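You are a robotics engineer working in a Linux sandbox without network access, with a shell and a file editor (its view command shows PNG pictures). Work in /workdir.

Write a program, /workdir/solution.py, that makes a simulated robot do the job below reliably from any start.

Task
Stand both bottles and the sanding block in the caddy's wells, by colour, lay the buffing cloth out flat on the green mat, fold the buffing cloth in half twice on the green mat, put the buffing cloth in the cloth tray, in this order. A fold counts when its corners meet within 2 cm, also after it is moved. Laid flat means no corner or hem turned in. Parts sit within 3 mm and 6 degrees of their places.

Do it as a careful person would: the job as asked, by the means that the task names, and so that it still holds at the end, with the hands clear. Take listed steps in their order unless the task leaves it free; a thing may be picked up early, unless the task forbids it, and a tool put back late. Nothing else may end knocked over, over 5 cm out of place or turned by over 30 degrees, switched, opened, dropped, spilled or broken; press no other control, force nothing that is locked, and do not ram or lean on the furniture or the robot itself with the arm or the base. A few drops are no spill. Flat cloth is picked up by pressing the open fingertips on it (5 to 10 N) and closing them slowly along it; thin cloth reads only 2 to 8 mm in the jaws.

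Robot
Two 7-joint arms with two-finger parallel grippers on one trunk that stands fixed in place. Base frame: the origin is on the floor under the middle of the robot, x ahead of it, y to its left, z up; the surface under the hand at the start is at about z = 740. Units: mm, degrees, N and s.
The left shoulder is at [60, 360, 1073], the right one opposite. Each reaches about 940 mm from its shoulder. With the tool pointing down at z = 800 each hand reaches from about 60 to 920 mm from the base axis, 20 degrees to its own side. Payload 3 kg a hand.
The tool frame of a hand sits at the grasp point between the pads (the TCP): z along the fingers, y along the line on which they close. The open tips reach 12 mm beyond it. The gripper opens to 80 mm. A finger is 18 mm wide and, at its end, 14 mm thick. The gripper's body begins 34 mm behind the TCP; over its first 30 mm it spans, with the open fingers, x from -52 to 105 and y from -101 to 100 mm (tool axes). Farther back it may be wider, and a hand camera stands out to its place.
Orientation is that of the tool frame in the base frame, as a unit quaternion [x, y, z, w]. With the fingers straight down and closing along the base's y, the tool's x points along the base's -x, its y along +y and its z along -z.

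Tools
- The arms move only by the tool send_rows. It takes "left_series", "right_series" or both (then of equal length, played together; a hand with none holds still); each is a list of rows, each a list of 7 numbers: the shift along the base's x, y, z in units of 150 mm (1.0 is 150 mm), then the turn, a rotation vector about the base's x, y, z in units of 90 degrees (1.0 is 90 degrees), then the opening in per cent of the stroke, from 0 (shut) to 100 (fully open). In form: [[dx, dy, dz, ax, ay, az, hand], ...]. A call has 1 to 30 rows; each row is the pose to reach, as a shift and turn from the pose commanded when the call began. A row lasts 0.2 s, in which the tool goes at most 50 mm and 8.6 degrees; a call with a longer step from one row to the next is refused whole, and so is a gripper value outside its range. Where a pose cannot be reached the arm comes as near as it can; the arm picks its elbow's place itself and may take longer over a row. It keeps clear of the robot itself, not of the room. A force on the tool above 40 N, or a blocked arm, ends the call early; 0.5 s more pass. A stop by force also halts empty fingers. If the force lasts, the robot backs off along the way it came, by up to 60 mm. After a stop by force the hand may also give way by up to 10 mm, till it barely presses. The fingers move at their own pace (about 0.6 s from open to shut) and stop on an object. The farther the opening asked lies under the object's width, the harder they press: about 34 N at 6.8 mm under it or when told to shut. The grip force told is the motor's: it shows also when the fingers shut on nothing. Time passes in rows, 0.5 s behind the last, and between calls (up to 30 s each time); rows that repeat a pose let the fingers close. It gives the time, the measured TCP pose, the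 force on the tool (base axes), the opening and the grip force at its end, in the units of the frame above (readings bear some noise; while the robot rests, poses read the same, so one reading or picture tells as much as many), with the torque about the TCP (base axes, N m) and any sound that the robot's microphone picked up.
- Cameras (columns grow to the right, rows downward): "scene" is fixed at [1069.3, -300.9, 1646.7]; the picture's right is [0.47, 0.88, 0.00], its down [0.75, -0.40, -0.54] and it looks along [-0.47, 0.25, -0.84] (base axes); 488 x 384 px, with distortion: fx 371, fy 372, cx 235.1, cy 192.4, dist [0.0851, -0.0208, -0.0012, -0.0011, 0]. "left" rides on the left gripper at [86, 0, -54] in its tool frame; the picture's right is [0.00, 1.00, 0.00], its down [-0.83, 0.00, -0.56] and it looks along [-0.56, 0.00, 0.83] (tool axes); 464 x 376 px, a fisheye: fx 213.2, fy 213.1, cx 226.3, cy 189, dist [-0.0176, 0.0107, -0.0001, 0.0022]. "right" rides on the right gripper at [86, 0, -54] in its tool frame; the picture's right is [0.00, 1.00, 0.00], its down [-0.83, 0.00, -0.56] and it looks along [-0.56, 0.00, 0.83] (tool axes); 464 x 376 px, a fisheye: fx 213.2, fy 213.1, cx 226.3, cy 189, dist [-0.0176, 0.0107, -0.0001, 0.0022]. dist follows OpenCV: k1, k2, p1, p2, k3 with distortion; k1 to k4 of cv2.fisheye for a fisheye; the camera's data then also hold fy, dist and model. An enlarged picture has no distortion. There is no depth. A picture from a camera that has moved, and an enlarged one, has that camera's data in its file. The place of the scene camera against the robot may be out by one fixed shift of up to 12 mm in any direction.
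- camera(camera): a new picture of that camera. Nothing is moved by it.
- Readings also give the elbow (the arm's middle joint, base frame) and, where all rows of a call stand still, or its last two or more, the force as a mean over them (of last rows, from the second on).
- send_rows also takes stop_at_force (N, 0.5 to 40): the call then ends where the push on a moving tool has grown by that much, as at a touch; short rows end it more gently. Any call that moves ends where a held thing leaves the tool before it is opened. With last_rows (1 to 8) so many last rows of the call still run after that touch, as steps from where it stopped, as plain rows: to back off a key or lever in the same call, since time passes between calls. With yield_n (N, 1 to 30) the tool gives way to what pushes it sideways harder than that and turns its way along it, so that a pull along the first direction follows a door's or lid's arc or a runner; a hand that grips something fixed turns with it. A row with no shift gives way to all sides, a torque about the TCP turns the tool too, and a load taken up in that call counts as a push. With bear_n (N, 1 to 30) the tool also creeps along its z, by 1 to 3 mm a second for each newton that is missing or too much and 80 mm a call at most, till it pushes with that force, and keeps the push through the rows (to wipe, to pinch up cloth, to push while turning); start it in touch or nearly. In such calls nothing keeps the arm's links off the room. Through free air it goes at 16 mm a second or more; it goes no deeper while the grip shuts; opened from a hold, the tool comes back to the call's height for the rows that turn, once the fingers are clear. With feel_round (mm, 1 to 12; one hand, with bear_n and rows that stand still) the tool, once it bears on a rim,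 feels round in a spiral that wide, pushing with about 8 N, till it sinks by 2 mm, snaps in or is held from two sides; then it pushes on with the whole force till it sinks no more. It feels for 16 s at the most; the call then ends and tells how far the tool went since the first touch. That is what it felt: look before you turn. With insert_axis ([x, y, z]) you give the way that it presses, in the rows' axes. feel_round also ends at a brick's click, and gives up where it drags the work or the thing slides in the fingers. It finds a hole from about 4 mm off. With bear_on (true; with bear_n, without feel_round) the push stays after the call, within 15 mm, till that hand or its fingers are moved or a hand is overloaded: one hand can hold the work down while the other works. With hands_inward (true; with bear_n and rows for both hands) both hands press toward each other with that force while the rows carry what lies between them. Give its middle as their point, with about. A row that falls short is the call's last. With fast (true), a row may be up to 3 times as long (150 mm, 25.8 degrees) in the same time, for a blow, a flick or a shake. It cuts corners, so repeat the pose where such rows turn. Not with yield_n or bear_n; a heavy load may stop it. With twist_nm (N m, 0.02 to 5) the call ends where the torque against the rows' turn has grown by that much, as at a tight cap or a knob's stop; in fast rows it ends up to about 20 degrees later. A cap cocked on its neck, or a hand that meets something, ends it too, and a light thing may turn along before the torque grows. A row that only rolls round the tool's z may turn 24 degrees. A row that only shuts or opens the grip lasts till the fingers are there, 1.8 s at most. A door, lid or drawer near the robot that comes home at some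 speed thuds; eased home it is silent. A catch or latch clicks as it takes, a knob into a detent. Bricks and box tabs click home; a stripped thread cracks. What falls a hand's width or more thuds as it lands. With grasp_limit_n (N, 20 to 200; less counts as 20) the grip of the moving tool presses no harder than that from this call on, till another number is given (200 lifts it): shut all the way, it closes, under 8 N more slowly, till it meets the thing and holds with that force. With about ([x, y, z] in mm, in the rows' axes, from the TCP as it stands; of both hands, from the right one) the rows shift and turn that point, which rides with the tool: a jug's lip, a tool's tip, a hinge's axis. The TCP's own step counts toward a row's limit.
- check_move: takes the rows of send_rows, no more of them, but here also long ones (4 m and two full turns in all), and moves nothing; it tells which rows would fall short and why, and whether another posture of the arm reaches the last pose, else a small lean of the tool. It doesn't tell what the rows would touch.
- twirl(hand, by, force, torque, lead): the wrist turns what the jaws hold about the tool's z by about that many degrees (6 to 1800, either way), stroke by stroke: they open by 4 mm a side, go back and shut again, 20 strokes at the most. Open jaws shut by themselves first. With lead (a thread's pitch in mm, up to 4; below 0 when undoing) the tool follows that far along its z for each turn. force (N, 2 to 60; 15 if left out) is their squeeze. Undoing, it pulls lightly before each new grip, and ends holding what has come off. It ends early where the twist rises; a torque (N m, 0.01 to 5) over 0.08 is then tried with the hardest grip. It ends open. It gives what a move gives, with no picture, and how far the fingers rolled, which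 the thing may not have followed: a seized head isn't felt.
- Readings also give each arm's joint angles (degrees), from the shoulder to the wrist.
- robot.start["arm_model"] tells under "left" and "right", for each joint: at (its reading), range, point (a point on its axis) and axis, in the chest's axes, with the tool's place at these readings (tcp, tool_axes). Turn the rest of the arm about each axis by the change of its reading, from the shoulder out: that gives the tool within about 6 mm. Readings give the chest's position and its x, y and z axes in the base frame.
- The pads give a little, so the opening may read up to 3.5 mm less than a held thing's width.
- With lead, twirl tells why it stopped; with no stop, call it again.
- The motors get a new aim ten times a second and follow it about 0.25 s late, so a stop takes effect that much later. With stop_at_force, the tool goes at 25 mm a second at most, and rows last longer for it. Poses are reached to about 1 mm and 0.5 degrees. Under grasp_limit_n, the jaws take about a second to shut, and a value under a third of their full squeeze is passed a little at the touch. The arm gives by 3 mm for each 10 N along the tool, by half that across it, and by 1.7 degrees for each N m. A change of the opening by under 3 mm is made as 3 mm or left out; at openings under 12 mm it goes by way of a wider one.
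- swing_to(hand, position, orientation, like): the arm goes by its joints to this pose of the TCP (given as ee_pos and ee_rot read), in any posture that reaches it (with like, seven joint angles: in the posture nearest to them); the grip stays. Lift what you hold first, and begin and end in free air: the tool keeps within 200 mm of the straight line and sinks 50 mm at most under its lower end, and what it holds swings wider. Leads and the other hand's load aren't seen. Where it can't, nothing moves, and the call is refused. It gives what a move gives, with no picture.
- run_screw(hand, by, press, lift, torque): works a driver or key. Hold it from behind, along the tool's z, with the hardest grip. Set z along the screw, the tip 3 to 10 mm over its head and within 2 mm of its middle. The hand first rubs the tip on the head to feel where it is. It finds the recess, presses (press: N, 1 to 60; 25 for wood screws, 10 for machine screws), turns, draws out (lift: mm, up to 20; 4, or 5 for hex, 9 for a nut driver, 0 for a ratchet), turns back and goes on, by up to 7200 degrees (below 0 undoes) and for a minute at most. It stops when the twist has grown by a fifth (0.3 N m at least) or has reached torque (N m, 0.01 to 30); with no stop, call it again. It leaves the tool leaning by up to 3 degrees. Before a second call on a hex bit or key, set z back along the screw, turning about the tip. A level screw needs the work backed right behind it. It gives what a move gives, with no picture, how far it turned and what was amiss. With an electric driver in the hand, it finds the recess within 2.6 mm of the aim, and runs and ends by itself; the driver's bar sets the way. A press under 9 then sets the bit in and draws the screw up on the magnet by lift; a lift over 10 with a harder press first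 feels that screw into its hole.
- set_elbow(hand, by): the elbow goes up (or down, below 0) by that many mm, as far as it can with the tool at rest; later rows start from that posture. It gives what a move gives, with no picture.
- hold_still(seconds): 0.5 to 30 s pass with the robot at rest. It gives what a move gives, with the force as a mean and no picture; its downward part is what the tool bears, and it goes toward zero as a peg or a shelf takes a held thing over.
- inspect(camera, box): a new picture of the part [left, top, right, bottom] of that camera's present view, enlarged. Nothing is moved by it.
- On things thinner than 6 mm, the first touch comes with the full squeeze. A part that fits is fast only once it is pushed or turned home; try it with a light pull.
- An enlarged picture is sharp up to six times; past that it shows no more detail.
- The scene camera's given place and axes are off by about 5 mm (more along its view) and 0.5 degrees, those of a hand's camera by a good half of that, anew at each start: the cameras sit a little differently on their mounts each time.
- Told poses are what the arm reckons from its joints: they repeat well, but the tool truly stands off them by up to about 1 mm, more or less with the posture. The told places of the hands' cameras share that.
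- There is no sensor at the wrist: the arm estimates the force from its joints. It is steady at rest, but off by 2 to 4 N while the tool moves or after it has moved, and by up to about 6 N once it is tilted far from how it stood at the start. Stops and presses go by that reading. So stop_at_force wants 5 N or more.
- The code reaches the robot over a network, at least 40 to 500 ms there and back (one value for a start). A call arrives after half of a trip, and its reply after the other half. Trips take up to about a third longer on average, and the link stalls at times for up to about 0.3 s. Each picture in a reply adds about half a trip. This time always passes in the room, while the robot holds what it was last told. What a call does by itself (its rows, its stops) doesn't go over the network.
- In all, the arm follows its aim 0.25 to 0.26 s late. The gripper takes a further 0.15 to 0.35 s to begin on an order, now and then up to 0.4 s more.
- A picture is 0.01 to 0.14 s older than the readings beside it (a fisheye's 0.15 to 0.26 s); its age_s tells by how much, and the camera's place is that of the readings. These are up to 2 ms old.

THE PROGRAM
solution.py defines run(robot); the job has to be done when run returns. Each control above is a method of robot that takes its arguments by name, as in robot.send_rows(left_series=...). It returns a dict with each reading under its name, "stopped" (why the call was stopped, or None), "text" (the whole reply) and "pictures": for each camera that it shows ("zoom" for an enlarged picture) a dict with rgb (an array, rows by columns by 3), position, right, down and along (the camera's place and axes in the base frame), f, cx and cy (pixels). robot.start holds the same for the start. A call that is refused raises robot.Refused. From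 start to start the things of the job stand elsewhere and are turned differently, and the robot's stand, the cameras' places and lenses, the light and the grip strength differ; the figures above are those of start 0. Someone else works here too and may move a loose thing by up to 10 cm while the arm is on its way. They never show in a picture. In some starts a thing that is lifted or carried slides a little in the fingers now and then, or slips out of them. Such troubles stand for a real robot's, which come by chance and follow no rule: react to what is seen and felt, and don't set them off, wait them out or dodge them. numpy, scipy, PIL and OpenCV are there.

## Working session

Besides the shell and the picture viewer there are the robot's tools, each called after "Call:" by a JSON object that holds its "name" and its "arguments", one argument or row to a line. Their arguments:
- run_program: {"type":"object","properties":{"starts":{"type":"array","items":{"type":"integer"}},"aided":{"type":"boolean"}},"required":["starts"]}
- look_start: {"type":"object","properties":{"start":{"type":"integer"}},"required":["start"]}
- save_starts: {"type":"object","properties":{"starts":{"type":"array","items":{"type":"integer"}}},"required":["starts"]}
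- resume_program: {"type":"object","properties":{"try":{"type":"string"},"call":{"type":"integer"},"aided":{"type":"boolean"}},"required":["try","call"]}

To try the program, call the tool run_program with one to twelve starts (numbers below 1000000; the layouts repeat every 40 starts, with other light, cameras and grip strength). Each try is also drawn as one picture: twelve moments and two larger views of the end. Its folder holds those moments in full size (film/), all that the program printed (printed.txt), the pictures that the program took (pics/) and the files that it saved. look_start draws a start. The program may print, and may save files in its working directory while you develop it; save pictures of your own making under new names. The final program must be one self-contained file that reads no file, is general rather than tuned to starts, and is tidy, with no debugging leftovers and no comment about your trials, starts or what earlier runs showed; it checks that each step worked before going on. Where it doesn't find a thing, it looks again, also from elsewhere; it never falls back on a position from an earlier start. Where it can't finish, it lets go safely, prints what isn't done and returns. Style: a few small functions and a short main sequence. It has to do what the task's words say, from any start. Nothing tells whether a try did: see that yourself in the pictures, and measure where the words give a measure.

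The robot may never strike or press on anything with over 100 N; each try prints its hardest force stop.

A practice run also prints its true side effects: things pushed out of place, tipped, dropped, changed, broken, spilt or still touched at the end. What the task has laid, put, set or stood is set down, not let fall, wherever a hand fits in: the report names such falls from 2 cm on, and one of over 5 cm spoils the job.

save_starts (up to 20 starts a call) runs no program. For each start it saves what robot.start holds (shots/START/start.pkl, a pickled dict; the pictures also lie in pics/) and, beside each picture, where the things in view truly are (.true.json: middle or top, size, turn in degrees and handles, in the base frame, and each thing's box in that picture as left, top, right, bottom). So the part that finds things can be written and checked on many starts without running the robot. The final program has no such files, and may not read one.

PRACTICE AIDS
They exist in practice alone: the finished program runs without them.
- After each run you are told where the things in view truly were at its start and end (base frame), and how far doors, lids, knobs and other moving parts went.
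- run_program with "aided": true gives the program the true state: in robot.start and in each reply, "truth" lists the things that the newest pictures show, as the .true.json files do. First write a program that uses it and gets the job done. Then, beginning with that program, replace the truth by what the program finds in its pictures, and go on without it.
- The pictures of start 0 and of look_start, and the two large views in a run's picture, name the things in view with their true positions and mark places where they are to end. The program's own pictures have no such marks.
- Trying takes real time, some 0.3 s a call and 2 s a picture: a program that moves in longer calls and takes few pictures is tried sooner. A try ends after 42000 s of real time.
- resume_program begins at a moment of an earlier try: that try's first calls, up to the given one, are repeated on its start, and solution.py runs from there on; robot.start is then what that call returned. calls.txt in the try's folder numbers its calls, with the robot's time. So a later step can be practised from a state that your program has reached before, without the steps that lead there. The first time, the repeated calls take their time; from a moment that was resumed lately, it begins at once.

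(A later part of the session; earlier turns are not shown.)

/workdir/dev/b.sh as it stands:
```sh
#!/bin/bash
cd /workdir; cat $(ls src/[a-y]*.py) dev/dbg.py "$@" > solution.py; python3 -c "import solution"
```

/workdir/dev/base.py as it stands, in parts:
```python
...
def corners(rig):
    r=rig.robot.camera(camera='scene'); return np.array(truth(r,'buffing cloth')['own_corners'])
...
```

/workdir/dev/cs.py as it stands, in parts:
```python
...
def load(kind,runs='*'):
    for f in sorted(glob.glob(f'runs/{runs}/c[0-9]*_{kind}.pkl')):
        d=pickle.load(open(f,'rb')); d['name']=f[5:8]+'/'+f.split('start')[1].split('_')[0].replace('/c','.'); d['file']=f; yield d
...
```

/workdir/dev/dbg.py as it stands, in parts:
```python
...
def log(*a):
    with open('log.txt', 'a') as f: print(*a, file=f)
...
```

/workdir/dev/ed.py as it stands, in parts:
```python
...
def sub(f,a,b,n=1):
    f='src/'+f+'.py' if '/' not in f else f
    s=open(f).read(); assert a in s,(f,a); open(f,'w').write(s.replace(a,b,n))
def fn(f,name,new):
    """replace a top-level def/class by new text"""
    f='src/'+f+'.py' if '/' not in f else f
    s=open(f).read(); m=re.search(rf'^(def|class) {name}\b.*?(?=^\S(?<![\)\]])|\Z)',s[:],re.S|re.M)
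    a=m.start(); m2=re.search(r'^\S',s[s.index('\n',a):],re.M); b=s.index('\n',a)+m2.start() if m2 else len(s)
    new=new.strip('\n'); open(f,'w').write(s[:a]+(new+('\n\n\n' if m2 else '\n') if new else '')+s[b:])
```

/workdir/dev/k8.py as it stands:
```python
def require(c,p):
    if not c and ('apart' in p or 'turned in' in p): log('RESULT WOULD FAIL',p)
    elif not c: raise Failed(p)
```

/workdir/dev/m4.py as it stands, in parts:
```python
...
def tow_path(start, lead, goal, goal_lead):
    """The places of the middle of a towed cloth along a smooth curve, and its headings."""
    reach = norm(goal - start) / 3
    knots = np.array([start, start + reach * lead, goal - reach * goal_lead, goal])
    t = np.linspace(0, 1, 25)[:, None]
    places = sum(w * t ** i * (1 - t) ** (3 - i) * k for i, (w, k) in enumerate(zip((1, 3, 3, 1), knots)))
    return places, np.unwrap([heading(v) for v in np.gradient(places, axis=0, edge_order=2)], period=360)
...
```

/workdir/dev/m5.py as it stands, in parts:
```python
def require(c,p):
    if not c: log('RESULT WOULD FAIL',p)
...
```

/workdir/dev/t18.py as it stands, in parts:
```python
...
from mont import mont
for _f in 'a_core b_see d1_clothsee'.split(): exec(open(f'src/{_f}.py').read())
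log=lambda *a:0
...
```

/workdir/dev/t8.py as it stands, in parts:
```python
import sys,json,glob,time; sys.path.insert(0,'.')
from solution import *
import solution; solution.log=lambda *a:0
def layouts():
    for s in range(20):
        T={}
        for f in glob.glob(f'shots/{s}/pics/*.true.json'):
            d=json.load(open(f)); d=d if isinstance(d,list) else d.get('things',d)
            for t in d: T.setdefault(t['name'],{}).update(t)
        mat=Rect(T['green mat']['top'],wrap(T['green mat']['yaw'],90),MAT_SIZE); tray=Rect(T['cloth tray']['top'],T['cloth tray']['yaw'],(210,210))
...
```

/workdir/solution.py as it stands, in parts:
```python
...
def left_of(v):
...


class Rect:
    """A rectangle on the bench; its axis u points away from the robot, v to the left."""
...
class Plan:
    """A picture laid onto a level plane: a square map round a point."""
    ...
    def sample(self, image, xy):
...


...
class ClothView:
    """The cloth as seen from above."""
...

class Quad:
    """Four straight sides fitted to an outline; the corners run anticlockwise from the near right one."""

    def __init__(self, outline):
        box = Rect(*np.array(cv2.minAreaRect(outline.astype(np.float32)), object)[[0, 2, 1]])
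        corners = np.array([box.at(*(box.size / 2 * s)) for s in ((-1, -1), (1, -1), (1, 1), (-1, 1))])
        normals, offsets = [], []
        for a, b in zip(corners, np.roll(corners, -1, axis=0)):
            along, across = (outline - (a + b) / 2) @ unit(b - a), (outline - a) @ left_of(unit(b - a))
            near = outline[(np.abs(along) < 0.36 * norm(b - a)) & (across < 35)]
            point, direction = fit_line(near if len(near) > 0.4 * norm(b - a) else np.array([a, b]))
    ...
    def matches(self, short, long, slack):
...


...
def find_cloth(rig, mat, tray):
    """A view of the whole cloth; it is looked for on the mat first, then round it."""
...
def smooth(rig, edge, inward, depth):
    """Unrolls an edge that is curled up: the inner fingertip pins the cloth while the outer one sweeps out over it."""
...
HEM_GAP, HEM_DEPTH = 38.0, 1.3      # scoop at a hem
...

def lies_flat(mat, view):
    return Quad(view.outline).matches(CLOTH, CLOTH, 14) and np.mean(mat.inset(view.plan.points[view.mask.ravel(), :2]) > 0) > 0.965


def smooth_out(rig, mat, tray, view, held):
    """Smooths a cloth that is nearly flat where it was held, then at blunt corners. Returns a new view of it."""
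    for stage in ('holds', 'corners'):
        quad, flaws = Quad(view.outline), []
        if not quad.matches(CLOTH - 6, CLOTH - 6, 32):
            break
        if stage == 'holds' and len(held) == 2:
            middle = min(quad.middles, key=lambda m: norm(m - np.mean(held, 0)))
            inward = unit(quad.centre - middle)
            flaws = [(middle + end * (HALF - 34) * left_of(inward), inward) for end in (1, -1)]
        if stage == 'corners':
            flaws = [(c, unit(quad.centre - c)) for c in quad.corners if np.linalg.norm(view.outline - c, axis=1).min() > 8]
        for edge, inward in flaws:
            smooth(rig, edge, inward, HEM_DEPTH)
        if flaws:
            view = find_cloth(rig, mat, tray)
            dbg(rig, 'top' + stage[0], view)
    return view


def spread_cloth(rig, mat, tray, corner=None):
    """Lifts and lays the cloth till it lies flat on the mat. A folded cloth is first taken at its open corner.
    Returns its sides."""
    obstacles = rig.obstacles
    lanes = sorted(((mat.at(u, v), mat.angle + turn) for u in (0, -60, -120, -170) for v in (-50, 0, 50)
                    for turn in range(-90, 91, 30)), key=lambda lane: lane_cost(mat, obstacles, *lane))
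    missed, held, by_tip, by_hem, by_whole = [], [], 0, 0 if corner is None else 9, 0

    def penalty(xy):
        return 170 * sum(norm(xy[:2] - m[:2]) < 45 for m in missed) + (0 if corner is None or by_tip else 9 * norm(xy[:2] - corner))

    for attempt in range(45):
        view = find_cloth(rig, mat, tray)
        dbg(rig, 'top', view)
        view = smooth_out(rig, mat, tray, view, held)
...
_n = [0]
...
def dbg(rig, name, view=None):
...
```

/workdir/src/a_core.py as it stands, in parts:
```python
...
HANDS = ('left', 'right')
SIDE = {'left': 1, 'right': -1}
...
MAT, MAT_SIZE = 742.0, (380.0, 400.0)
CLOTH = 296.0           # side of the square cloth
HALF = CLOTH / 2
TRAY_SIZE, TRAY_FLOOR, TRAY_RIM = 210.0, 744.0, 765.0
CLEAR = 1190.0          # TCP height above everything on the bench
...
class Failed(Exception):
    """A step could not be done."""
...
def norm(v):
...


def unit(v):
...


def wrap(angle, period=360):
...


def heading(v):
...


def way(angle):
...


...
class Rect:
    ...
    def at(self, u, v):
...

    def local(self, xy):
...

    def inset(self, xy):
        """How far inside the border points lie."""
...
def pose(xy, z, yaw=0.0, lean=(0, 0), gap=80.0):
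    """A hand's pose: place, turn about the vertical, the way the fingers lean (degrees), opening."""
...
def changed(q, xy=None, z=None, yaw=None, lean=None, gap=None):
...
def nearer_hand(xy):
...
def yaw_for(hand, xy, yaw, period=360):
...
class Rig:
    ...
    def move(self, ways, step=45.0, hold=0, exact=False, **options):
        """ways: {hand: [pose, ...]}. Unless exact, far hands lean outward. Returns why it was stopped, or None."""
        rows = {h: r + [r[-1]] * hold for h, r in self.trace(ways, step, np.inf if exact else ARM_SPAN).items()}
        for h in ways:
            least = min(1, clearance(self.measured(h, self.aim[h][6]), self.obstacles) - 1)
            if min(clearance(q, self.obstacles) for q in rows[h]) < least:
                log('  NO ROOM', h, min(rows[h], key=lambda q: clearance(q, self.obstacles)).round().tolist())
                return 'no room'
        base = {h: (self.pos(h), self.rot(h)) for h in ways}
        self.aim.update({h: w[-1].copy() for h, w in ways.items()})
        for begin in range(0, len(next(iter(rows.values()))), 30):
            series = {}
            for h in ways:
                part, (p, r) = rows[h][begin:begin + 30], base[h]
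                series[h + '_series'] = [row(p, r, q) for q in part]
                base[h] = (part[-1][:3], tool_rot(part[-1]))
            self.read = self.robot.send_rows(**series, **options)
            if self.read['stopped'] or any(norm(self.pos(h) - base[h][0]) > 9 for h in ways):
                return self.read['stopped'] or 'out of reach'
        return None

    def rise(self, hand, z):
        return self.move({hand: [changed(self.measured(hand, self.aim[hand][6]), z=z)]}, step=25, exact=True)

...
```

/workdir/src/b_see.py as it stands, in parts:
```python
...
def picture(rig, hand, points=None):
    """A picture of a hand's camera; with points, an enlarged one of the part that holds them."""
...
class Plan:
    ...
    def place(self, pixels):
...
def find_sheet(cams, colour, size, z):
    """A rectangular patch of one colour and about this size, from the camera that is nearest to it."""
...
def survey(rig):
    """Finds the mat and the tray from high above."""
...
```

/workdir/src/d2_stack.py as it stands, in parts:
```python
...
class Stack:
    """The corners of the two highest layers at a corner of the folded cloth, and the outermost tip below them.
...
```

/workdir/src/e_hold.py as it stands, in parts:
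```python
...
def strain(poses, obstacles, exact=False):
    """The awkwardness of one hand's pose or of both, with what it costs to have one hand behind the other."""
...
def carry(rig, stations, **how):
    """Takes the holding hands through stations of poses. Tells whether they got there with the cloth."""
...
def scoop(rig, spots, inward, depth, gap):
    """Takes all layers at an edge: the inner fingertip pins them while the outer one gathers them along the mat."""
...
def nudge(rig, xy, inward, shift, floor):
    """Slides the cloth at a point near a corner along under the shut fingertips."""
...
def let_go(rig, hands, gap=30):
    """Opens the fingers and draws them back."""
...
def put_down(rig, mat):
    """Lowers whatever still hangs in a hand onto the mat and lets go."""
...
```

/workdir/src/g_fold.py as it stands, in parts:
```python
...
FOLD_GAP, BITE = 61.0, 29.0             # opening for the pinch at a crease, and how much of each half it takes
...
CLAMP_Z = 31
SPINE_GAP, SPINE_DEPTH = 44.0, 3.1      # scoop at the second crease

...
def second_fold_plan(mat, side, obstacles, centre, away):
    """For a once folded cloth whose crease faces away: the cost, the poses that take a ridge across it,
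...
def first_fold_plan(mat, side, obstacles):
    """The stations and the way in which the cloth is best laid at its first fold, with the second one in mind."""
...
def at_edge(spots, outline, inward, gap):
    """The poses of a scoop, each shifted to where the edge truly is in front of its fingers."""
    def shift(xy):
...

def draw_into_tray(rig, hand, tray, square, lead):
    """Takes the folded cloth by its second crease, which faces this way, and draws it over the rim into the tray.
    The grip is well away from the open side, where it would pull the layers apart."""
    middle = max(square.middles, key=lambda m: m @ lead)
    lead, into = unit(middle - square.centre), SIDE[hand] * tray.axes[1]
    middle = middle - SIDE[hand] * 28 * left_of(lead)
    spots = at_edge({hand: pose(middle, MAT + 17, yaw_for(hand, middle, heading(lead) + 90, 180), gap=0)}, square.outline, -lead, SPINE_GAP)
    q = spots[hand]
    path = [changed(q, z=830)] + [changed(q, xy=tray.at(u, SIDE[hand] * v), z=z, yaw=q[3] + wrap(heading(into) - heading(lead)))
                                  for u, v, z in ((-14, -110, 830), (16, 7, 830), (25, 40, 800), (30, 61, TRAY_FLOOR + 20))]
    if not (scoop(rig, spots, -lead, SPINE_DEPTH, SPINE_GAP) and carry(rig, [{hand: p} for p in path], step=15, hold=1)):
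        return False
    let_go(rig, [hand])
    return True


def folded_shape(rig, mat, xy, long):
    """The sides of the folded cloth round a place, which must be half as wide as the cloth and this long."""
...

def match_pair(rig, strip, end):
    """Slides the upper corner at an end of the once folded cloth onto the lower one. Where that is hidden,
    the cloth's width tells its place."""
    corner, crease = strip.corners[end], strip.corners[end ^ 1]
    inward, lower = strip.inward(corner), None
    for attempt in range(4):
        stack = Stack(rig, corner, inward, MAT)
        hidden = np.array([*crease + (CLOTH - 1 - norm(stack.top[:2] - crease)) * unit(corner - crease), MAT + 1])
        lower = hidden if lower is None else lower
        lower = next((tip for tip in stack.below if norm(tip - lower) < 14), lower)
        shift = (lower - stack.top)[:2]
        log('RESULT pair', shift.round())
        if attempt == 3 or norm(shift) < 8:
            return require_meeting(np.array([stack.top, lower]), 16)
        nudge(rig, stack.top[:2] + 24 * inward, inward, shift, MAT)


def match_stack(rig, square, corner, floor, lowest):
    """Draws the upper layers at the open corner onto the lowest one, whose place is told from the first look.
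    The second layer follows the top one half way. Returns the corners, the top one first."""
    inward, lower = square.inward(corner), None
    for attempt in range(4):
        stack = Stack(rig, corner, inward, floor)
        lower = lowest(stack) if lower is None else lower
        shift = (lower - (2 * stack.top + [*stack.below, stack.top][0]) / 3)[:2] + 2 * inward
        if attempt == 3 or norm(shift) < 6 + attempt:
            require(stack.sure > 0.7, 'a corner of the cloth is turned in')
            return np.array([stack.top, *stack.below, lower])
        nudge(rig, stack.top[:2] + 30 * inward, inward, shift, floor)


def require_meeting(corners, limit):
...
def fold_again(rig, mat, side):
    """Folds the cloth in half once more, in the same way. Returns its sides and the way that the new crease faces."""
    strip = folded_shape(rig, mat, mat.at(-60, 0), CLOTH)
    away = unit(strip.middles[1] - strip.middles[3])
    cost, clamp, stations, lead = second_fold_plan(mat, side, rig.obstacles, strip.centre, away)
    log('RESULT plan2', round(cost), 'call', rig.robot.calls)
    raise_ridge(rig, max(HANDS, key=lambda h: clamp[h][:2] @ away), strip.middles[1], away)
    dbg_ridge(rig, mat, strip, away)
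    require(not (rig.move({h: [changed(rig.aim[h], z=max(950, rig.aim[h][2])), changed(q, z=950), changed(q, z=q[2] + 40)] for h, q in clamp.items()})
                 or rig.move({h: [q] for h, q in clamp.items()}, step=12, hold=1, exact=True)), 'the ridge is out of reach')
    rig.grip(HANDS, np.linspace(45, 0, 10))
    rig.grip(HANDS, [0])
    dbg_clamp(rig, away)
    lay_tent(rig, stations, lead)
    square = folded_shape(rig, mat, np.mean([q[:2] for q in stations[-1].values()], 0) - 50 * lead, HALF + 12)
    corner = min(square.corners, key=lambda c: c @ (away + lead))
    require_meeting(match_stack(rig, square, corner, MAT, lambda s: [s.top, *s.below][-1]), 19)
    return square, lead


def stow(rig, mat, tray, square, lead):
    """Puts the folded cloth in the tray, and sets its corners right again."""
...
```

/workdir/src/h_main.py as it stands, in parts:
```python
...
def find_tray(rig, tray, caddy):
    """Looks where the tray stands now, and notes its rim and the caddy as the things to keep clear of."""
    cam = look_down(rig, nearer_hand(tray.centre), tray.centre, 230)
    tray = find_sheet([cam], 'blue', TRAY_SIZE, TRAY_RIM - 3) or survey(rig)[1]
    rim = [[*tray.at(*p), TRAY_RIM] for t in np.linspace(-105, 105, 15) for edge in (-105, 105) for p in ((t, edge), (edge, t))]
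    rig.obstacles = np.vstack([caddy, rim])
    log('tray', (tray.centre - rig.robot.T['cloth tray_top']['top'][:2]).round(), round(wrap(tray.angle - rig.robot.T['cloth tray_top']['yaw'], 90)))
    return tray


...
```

```bash
cd /workdir; cat dev/ed.py; cp -r src src_bak151; python3 - <<'EOF'
import sys;sys.path.insert(0,'dev')
from ed import *
fn('g_fold','draw_into_tray','''def tow_path(q, start, lead, goal, goal_lead):
    """The poses that tow a folded cloth by its corner, so that its middle follows a smooth curve, and how far they turn."""
    reach = norm(goal - start) / 3
    knots = (start, start + reach * lead, goal - reach * goal_lead, goal)
    t = np.linspace(0, 1, 25)[:, None]
    places = sum(w * t ** i * (1 - t) ** (3 - i) * k for i, (w, k) in enumerate(zip((1, 3, 3, 1), knots)))
    angles = np.unwrap([heading(v) for v in np.gradient(places, axis=0, edge_order=2)], period=360)
    heights = np.interp(np.linalg.norm(places - goal, axis=1), (0, 70, 3 * reach - 50, 3 * reach), (22, TOW_LIFT, TOW_LIFT, 35))
    return [changed(q, xy=p + (TOW_ARM - (z - 22) / 4) * way(a), z=MAT + z, yaw=q[3] + a - angles[0])
            for p, a, z in zip(places, angles, heights)], np.abs(np.diff(angles)).sum()


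def tow_plan(tray, obstacles, centre, corner, inward):
    """The cost, the hand, its pose at the corner and the path of the straightest tow into the tray."""
    def option(hand, flip, diagonal):
        into = way(tray.angle + diagonal)
        q = pose(corner, MAT + 17, yaw_for(hand, corner, heading(inward) + flip), gap=0)
        path, turn = tow_path(q, centre + 18 * inward, -inward, tray.centre - 14 * into, into)
        return turn + max(strain({hand: p}, obstacles) for p in (q, *path[::8])) + 30 * (hand != nearer_hand(tray.centre)), hand, q, path

    return min(itertools.starmap(option, itertools.product(HANDS, (90, -90), (45, 135, -45, -135))), key=first)


def draw_into_tray(rig, tray, square, closed):
    """Takes the folded cloth at the corner where its creases meet, and tows it over the rim into the tray.
    If it hung free or slid sideways, its layers would shift."""
    corner = max(square.corners, key=lambda c: c @ closed)
    inward = square.inward(corner)
    cost, hand, q, path = tow_plan(tray, rig.obstacles, square.centre, corner, inward)
    log('RESULT tow', round(cost), hand, [round(p[3] - q[3]) for p in path[::6]], round(norm(path[-1][:2] - q[:2])), '@', rig.robot.calls)
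    if not (scoop(rig, at_edge({hand: q}, square.outline, inward, SPINE_GAP), inward, SPINE_DEPTH, SPINE_GAP)
            and carry(rig, [{hand: p} for p in path], step=20, hold=1)):
        return False
    let_go(rig, [hand])
    return True
''')
sub('g_fold',"SPINE_GAP, SPINE_DEPTH = 44.0, 3.1      # scoop at the second crease","SPINE_GAP, SPINE_DEPTH = 44.0, 3.1      # scoop at the corner where the creases meet\nTOW_ARM, TOW_LIFT = 88.0, 72.0          # how far ahead of the cloth's middle and how high that corner is towed")
fn('g_fold','match_stack','''def check_stack(rig, square, closed, floor):
    """Makes sure that the corners of the twice folded cloth meet."""
    corner = min(square.corners, key=lambda c: c @ closed)
    stack = Stack(rig, corner, square.inward(corner), floor)
    require(stack.sure > 0.7, 'a corner of the cloth is turned in')
    require_meeting(np.array([stack.top, *stack.below]), 19)
''')
sub('g_fold','''    corner = min(square.corners, key=lambda c: c @ (away + lead))
    require_meeting(match_stack(rig, square, corner, MAT, lambda s: [s.top, *s.below][-1]), 19)
    return square, lead''','''    check_stack(rig, square, away + lead, MAT)
    return square, away + lead''')
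sub('g_fold','Returns its sides and the way that the new crease faces.','Returns its sides and the way to its closed corner.')
fn('g_fold','stow','''def stow(rig, mat, tray, square, closed):
    """Puts the folded cloth in the tray."""
    for _ in range(3):
        if draw_into_tray(rig, tray, folded_shape(rig, mat, square.centre, HALF + 5), closed):
            square = folded_shape(rig, mat, tray.centre, HALF + 5)
            log('RESULT in tray', tray.local(square.centre).round(), round(tray.inset(square.outline).min()), round(wrap(heading(square.middles[0] - square.middles[2]) - tray.angle, 90)))
            require(tray.inset(square.outline).min() > -6, 'the cloth does not lie in the tray')
            return check_stack(rig, square, rig.towed - square.centre, TRAY_FLOOR)
        put_down(rig, mat)
    raise Failed('the cloth was not put in the tray')
''')
EOF
grep -n "towed" src/g_fold.py
```

```text
import re
def sub(f,a,b,n=1):
    f='src/'+f+'.py' if '/' not in f else f
    s=open(f).read(); assert a in s,(f,a); open(f,'w').write(s.replace(a,b,n))
def fn(f,name,new):
    """replace a top-level def/class by new text"""
    f='src/'+f+'.py' if '/' not in f else f
    s=open(f).read(); m=re.search(rf'^(def|class) {name}\b.*?(?=^\S(?<![\)\]])|\Z)',s[:],re.S|re.M)
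    a=m.start(); m2=re.search(r'^\S',s[s.index('\n',a):],re.M); b=s.index('\n',a)+m2.start() if m2 else len(s)
    new=new.strip('\n'); open(f,'w').write(s[:a]+(new+('\n\n\n' if m2 else '\n') if new else '')+s[b:])
10:TOW_ARM, TOW_LIFT = 88.0, 72.0          # how far ahead of the cloth's middle and how high that corner is towed
197:            return check_stack(rig, square, rig.towed - square.centre, TRAY_FLOOR)
```

```bash
cd /workdir; cat dev/t16.py; python3 - <<'EOF'
import sys;sys.path.insert(0,'dev')
from ed import *
sub('g_fold','''        return False
    let_go(rig, [hand])
    return True
''','''        return None
    let_go(rig, [hand])
    return path[-1][:2]
''')
sub('g_fold','If it hung free or slid sideways, its layers would shift.','If it hung free or slid sideways, its layers would shift. Returns where it left that corner, or None.')
sub('g_fold','''        if draw_into_tray(rig, tray, folded_shape(rig, mat, square.centre, HALF + 5), closed):
''','''        corner = draw_into_tray(rig, tray, folded_shape(rig, mat, square.centre, HALF + 5), closed)
        if corner is not None:
''')
sub('g_fold','rig.towed - square.centre','corner - square.centre')
fn('g_fold','match_pair','''def match_pair(rig, strip, end):
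    """Slides the upper corner at an end of the once folded cloth onto the lower one. Where that is hidden,
    the cloth's width roughly tells its place."""
    corner, crease = strip.corners[end], strip.corners[end ^ 1]
    inward, lower = strip.inward(corner), None
    for attempt in range(4):
        stack = Stack(rig, corner, inward, MAT)
        hidden = np.array([*crease + (CLOTH - 1 - norm(stack.top[:2] - crease)) * unit(corner - crease), MAT + 1])
        lower = hidden if lower is None else lower
        seen = [tip for tip in stack.below if norm(tip - lower) < 14]
        lower = [*seen, lower][0]
        shift = (lower - stack.top)[:2]
        log('RESULT pair', shift.round(), len(seen))
        if attempt == 3 or norm(shift) < (8 if seen else 14):
            return require_meeting(np.array([stack.top, lower]), 16)
        nudge(rig, stack.top[:2] + 24 * inward, inward, shift, MAT)
''')
sub('h_main',"find_sheet([cam], 'blue', TRAY_SIZE, TRAY_RIM - 3) or survey(rig)[1]","find_sheet([cam], 'blue', TRAY_SIZE, TRAY_RIM - 3) or survey(rig, tray)[1]")
fn('b_see','survey','''def survey(rig, last_tray=None):
    """Finds the mat and the tray from high above. A tray that the cloth hides is taken to stand where it was last seen."""
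    mat = tray = None
    for x, y in ((520, 330), (610, 240), (450, 390)):
        rig.move({h: [changed(rig.aim[h], z=CLEAR), pose((x, SIDE[h] * y), CLEAR)] for h in HANDS}, hold=1)
        cams = [picture(rig, h) for h in HANDS]
        mat = mat or find_sheet(cams, 'green', 380, MAT)
        tray = tray or find_sheet(cams, 'blue', TRAY_SIZE, TRAY_RIM - 6)
        if last_tray or (mat and tray):
            return mat, tray or last_tray
    raise Failed('the tray was not found' if mat else 'the mat was not found')
''')
EOF
```

```text
import sys; sys.path.insert(0,'dev')
from t8 import *
import time
for s,mat,tray,obs in layouts():
    obs=np.vstack([obs,[[*tray.at(*p),TRAY_RIM] for t in np.linspace(-105,105,15) for e in (-105,105) for p in ((t,e),(e,t))]])
    side=np.sign(mat.local(tray.centre)[1]); t=time.time()
    st,away=first_fold_plan(mat,side,obs); t=time.time()-t; c=(st[-1]['left']+st[-1]['right'])[:2]/2+(BITE-HALF/2)*away
    p=second_fold_plan(mat,side,obs,c,away); l=p[2][-1]
    print(s,mat.centre.round(),int(side),round(heading(away)-mat.angle),round(overhang(mat,c,heading(away),(HALF,CLOTH))),mat.local(c).round(),round(p[0]),max(HANDS,key=lambda h:l[h][0]),mat.local((l['left']+l['right'])[:2]/2).round(),round(t,1))
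```

```bash
cd /workdir; head -20 dev/t8.py; dev/b.sh dev/q.py; cat > dev/t19.py <<'EOF'
import sys; sys.path.insert(0,'dev')
from t8 import *
import time
for s,mat,tray,obs in layouts():
    obs=np.vstack([obs,[[*tray.at(*p),TRAY_RIM] for t in np.linspace(-105,105,15) for e in (-105,105) for p in ((t,e),(e,t))]])
    side=np.sign(mat.local(tray.centre)[1]); t=time.time()
    st,away=first_fold_plan(mat,side,obs); t=time.time()-t; c=(st[-1]['left']+st[-1]['right'])[:2]/2+(BITE-HALF/2)*away
    p=second_fold_plan(mat,side,obs,c,away); l=p[2][-1]; lead=p[3]; sq=(l['left']+l['right'])[:2]/2+(BITE-HALF/2)*lead; d=unit(away+lead)
    cost,hand,q,path=tow_plan(tray,obs,sq,sq+104*d,-d)
    print(s,mat.centre.round(),int(side),'turn',round(side*(heading(away)-mat.angle)),round(p[0]),'sq',(mat.local(sq)*[1,side]).round(),'tray',(mat.local(tray.centre)*[1,side]).round(),round(side*(tray.angle-mat.angle)),'tow',round(cost),hand,[round(side*(p[3]-q[3])) for p in path[::6]])
EOF
python3 dev/t19.py
```

```text
import sys,json,glob,time; sys.path.insert(0,'.')
from solution import *
import solution; solution.log=lambda *a:0
def layouts():
    for s in range(20):
        T={}
        for f in glob.glob(f'shots/{s}/pics/*.true.json'):
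            d=json.load(open(f)); d=d if isinstance(d,list) else d.get('things',d)
            for t in d: T.setdefault(t['name'],{}).update(t)
        mat=Rect(T['green mat']['top'],wrap(T['green mat']['yaw'],90),MAT_SIZE); tray=Rect(T['cloth tray']['top'],T['cloth tray']['yaw'],(210,210))
        sd=-np.sign(mat.local(tray.centre)[1]); caddy=np.array([*mat.at(-70*sd,270*sd),BENCH,mat.angle+90+90*sd])
        yield s,mat,tray,np.vstack([put(p.shape.skin,p.seat(caddy)) for p in make_parts()])
if __name__=='__main__':
  for s,mat,tray,obs in layouts():
    o=[]; t0=time.time()
    for w,inw in ((264,1),(264,-1),(100,1),(100,-1)):
        c,(ce,lead,an)=best_lay(mat,obs,np.array([600,w/2]),np.array([600,-w/2]),np.array([inw,0]),w)
        o.append(f"{c:4.0f} {mat.local(ce).round().astype(int).tolist()} {an-mat.angle:.0f} {'away' if lead[0]>0 else 'to'}")
    if s in (0,6,8,11,14,15,16,17): print(s,' | '.join(o),round(time.time()-t0,1),len(obs))
0 [609. -15.] 1 turn 10 87 sq [-84.  86.] tray [ 82. 368.] -17 tow 58 left [0, 13, 14, 1, -27]
1 [676.  40.] -1 turn -40 71 sq [-60.  35.] tray [-22. 344.] 9 tow 137 right [0, 73, 92, 86, 49]
2 [634.  75.] 1 turn 20 54 sq [-73.  77.] tray [-21. 354.] -1 tow 75 left [0, 22, 26, 13, -21]
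3 [650. -18.] 1 turn -40 87 sq [-60.  35.] tray [116. 363.] -1 tow 101 left [0, 51, 69, 65, 39]
4 [695. -17.] -1 turn -40 160 sq [-60.  35.] tray [-74. 365.] 9 tow 147 right [0, 57, 84, 104, 139]
5 [686.  50.] 1 turn 20 196 sq [-73.  77.] tray [ 64. 338.] -6 tow 42 left [0, 6, 4, -6, -26]
6 [ 748. -235.] -1 turn 10 115 sq [-84.  86.] tray [ 33. 366.] 15 tow 28 right [0, 12, 16, 14, 5]
7 [705.  66.] 1 turn 0 172 sq [-98.  98.] tray [ 34. 372.] -20 tow 72 left [0, 1, 10, 31, 70]
8 [728. 127.] -1 turn -30 41 sq [-65.  36.] tray [-124.  355.] -6 tow 124 right [0, 59, 86, 99, 114]
9 [695. 104.] -1 turn -40 42 sq [-60.  35.] tray [-54. 349.] -3 tow 134 right [0, 55, 81, 99, 127]
10 [627.  96.] 1 turn 20 54 sq [-73.  77.] tray [ 51. 325.] -2 tow 35 left [0, 6, 4, -5, -22]
11 [698. 151.] 1 turn 40 76 sq [-60.  70.] tray [ 48. 375.] 25 tow 22 left [0, -11, -17, -18, -15]
12 [680.   2.] -1 turn -40 78 sq [-60.  35.] tray [-42. 345.] 3 tow 134 right [0, 52, 78, 98, 133]
13 [638.  34.] 1 turn 20 77 sq [-73.  77.] tray [162. 324.] -5 tow 33 left [0, -12, -20, -24, -25]
14 [709. 166.] 1 turn 30 178 sq [-65.  72.] tray [ 57. 348.] 13 tow 27 left [0, -4, -8, -12, -17]
15 [724.  32.] 1 turn 0 255 sq [-98.  97.] tray [  6. 359.] 16 tow 44 left [0, 20, 29, 28, 16]
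16 [739. 107.] -1 turn -40 28 sq [-60.  35.] tray [-94. 358.] -14 tow 140 right [0, 65, 92, 104, 116]
17 [ 688. -132.] -1 turn 30 29 sq [-65.  72.] tray [-23. 344.] 12 tow 49 right [0, 13, 15, 5, -18]
18 [653.  34.] 1 turn 20 73 sq [-73.  77.] tray [ 16. 355.] 1 tow 53 left [0, 14, 16, 5, -19]
19 [613.  19.] 1 turn 20 77 sq [-73.  77.] tray [ 50. 372.] -7 tow 53 left [0, 11, 11, -1, -27]
```

```bash
cd /workdir; python3 - <<'EOF'
import sys;sys.path.insert(0,'dev')
from ed import *
sub('d1_clothsee','''

class Quad:''','''
    def curls(self):
        """How unevenly the cloth is lit just inside each point of its outline, as it is where a hem rolls up."""
        green, inner = self.plan.rgb[..., 1], ndimage.binary_erosion(self.mask, iterations=3).astype(np.float32)
        fine, broad = (cv2.GaussianBlur(green * inner, (0, 0), s) / (cv2.GaussianBlur(inner, (0, 0), s) + 1e-6) for s in (2, 25))
        band = np.array([self.plan.sample(fine / (broad + 1), self.outline - d * self.normal) for d in range(4, 23, 3)])
        return ndimage.uniform_filter1d(np.maximum(band.max(0), 1) - band.min(0), 11, mode='wrap')


class Quad:''')
fn('f_spread','lies_flat','''def lies_flat(mat, view):
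    on_mat = np.mean(mat.inset(view.plan.points[view.mask.ravel(), :2]) > 0)
    return Quad(view.outline).matches(CLOTH, CLOTH, 14) and min(on_mat, view.area / CLOTH ** 2) > 0.965


def flaws(view, quad):
    """The blunt corners and rolled hems of an open cloth: a point of the edge and the way inward for each."""
    found = [(c, quad.inward(c)) for c in quad.corners if np.linalg.norm(view.outline - c, axis=1).min() > 8]
    curls = view.curls()
    for i in np.argsort(-curls)[:np.sum(curls > 0.2)]:
        middle = min(quad.middles, key=lambda m: norm(m - view.outline[i]))
        inward = unit(quad.centre - middle)
        edge = middle + np.clip((view.outline[i] - middle) @ left_of(inward), 26 - HALF, HALF - 26) * left_of(inward)
        if all(norm(edge - other) > 60 for other, _ in found):
            found.append((edge, inward))
    return found[:4]
''')
fn('f_spread','smooth_out','''def smooth_out(rig, mat, tray, view):
    """Smooths the edges of a cloth that is nearly flat. Returns a new view of it."""
    for _ in range(3):
        quad = Quad(view.outline)
        dbg_smooth(rig, view, quad)
        if not (quad.matches(CLOTH - 6, CLOTH - 6, 32) and flaws(view, quad)):
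            break
        for edge, inward in flaws(view, quad):
            smooth(rig, edge, inward, HEM_DEPTH)
        view = find_cloth(rig, mat, tray)
        dbg(rig, 'topc', view)
    return view
''')
sub('f_spread','smooth_out(rig, mat, tray, view, held)','smooth_out(rig, mat, tray, view)')
sub('f_spread','missed, held, by_tip, by_hem, by_whole = [], [], 0,','missed, by_tip, by_hem, by_whole = [], 0,')
open('dev/q.py','a').write('''def dbg_smooth(rig,view,quad):
    if quad.matches(CLOTH - 6, CLOTH - 6, 32): log('RESULT smooth',len(flaws(view,quad)),f'curl {view.curls().max():.2f} area {view.area/CLOTH**2:.3f}',round(quad.blunt),round(quad.ragged),rig.truth_cloth['lies_open'],rig.truth_cloth['top_z'],f'd{_n[0]}','@',rig.robot.calls)
''')
EOF
dev/b.sh dev/q.py dev/k8.py; python3 - <<'EOF'
import pickle,sys
from solution import *
import solution; solution.log=lambda *a:0
for f in open('dev/flats.txt').read().split():
    cam,t,c,m=pickle.load(open(f,'rb'))[:4]
    v=ClothView(Plan(cam,c,260,744),Rect(*m)); print(len(flaws(v,Quad(v.outline))),end=' ')
EOF
```

```text
4 4 2 4 1 4 2 2 2 3 4 1 4 4 1 1 4 3 3 4 
```

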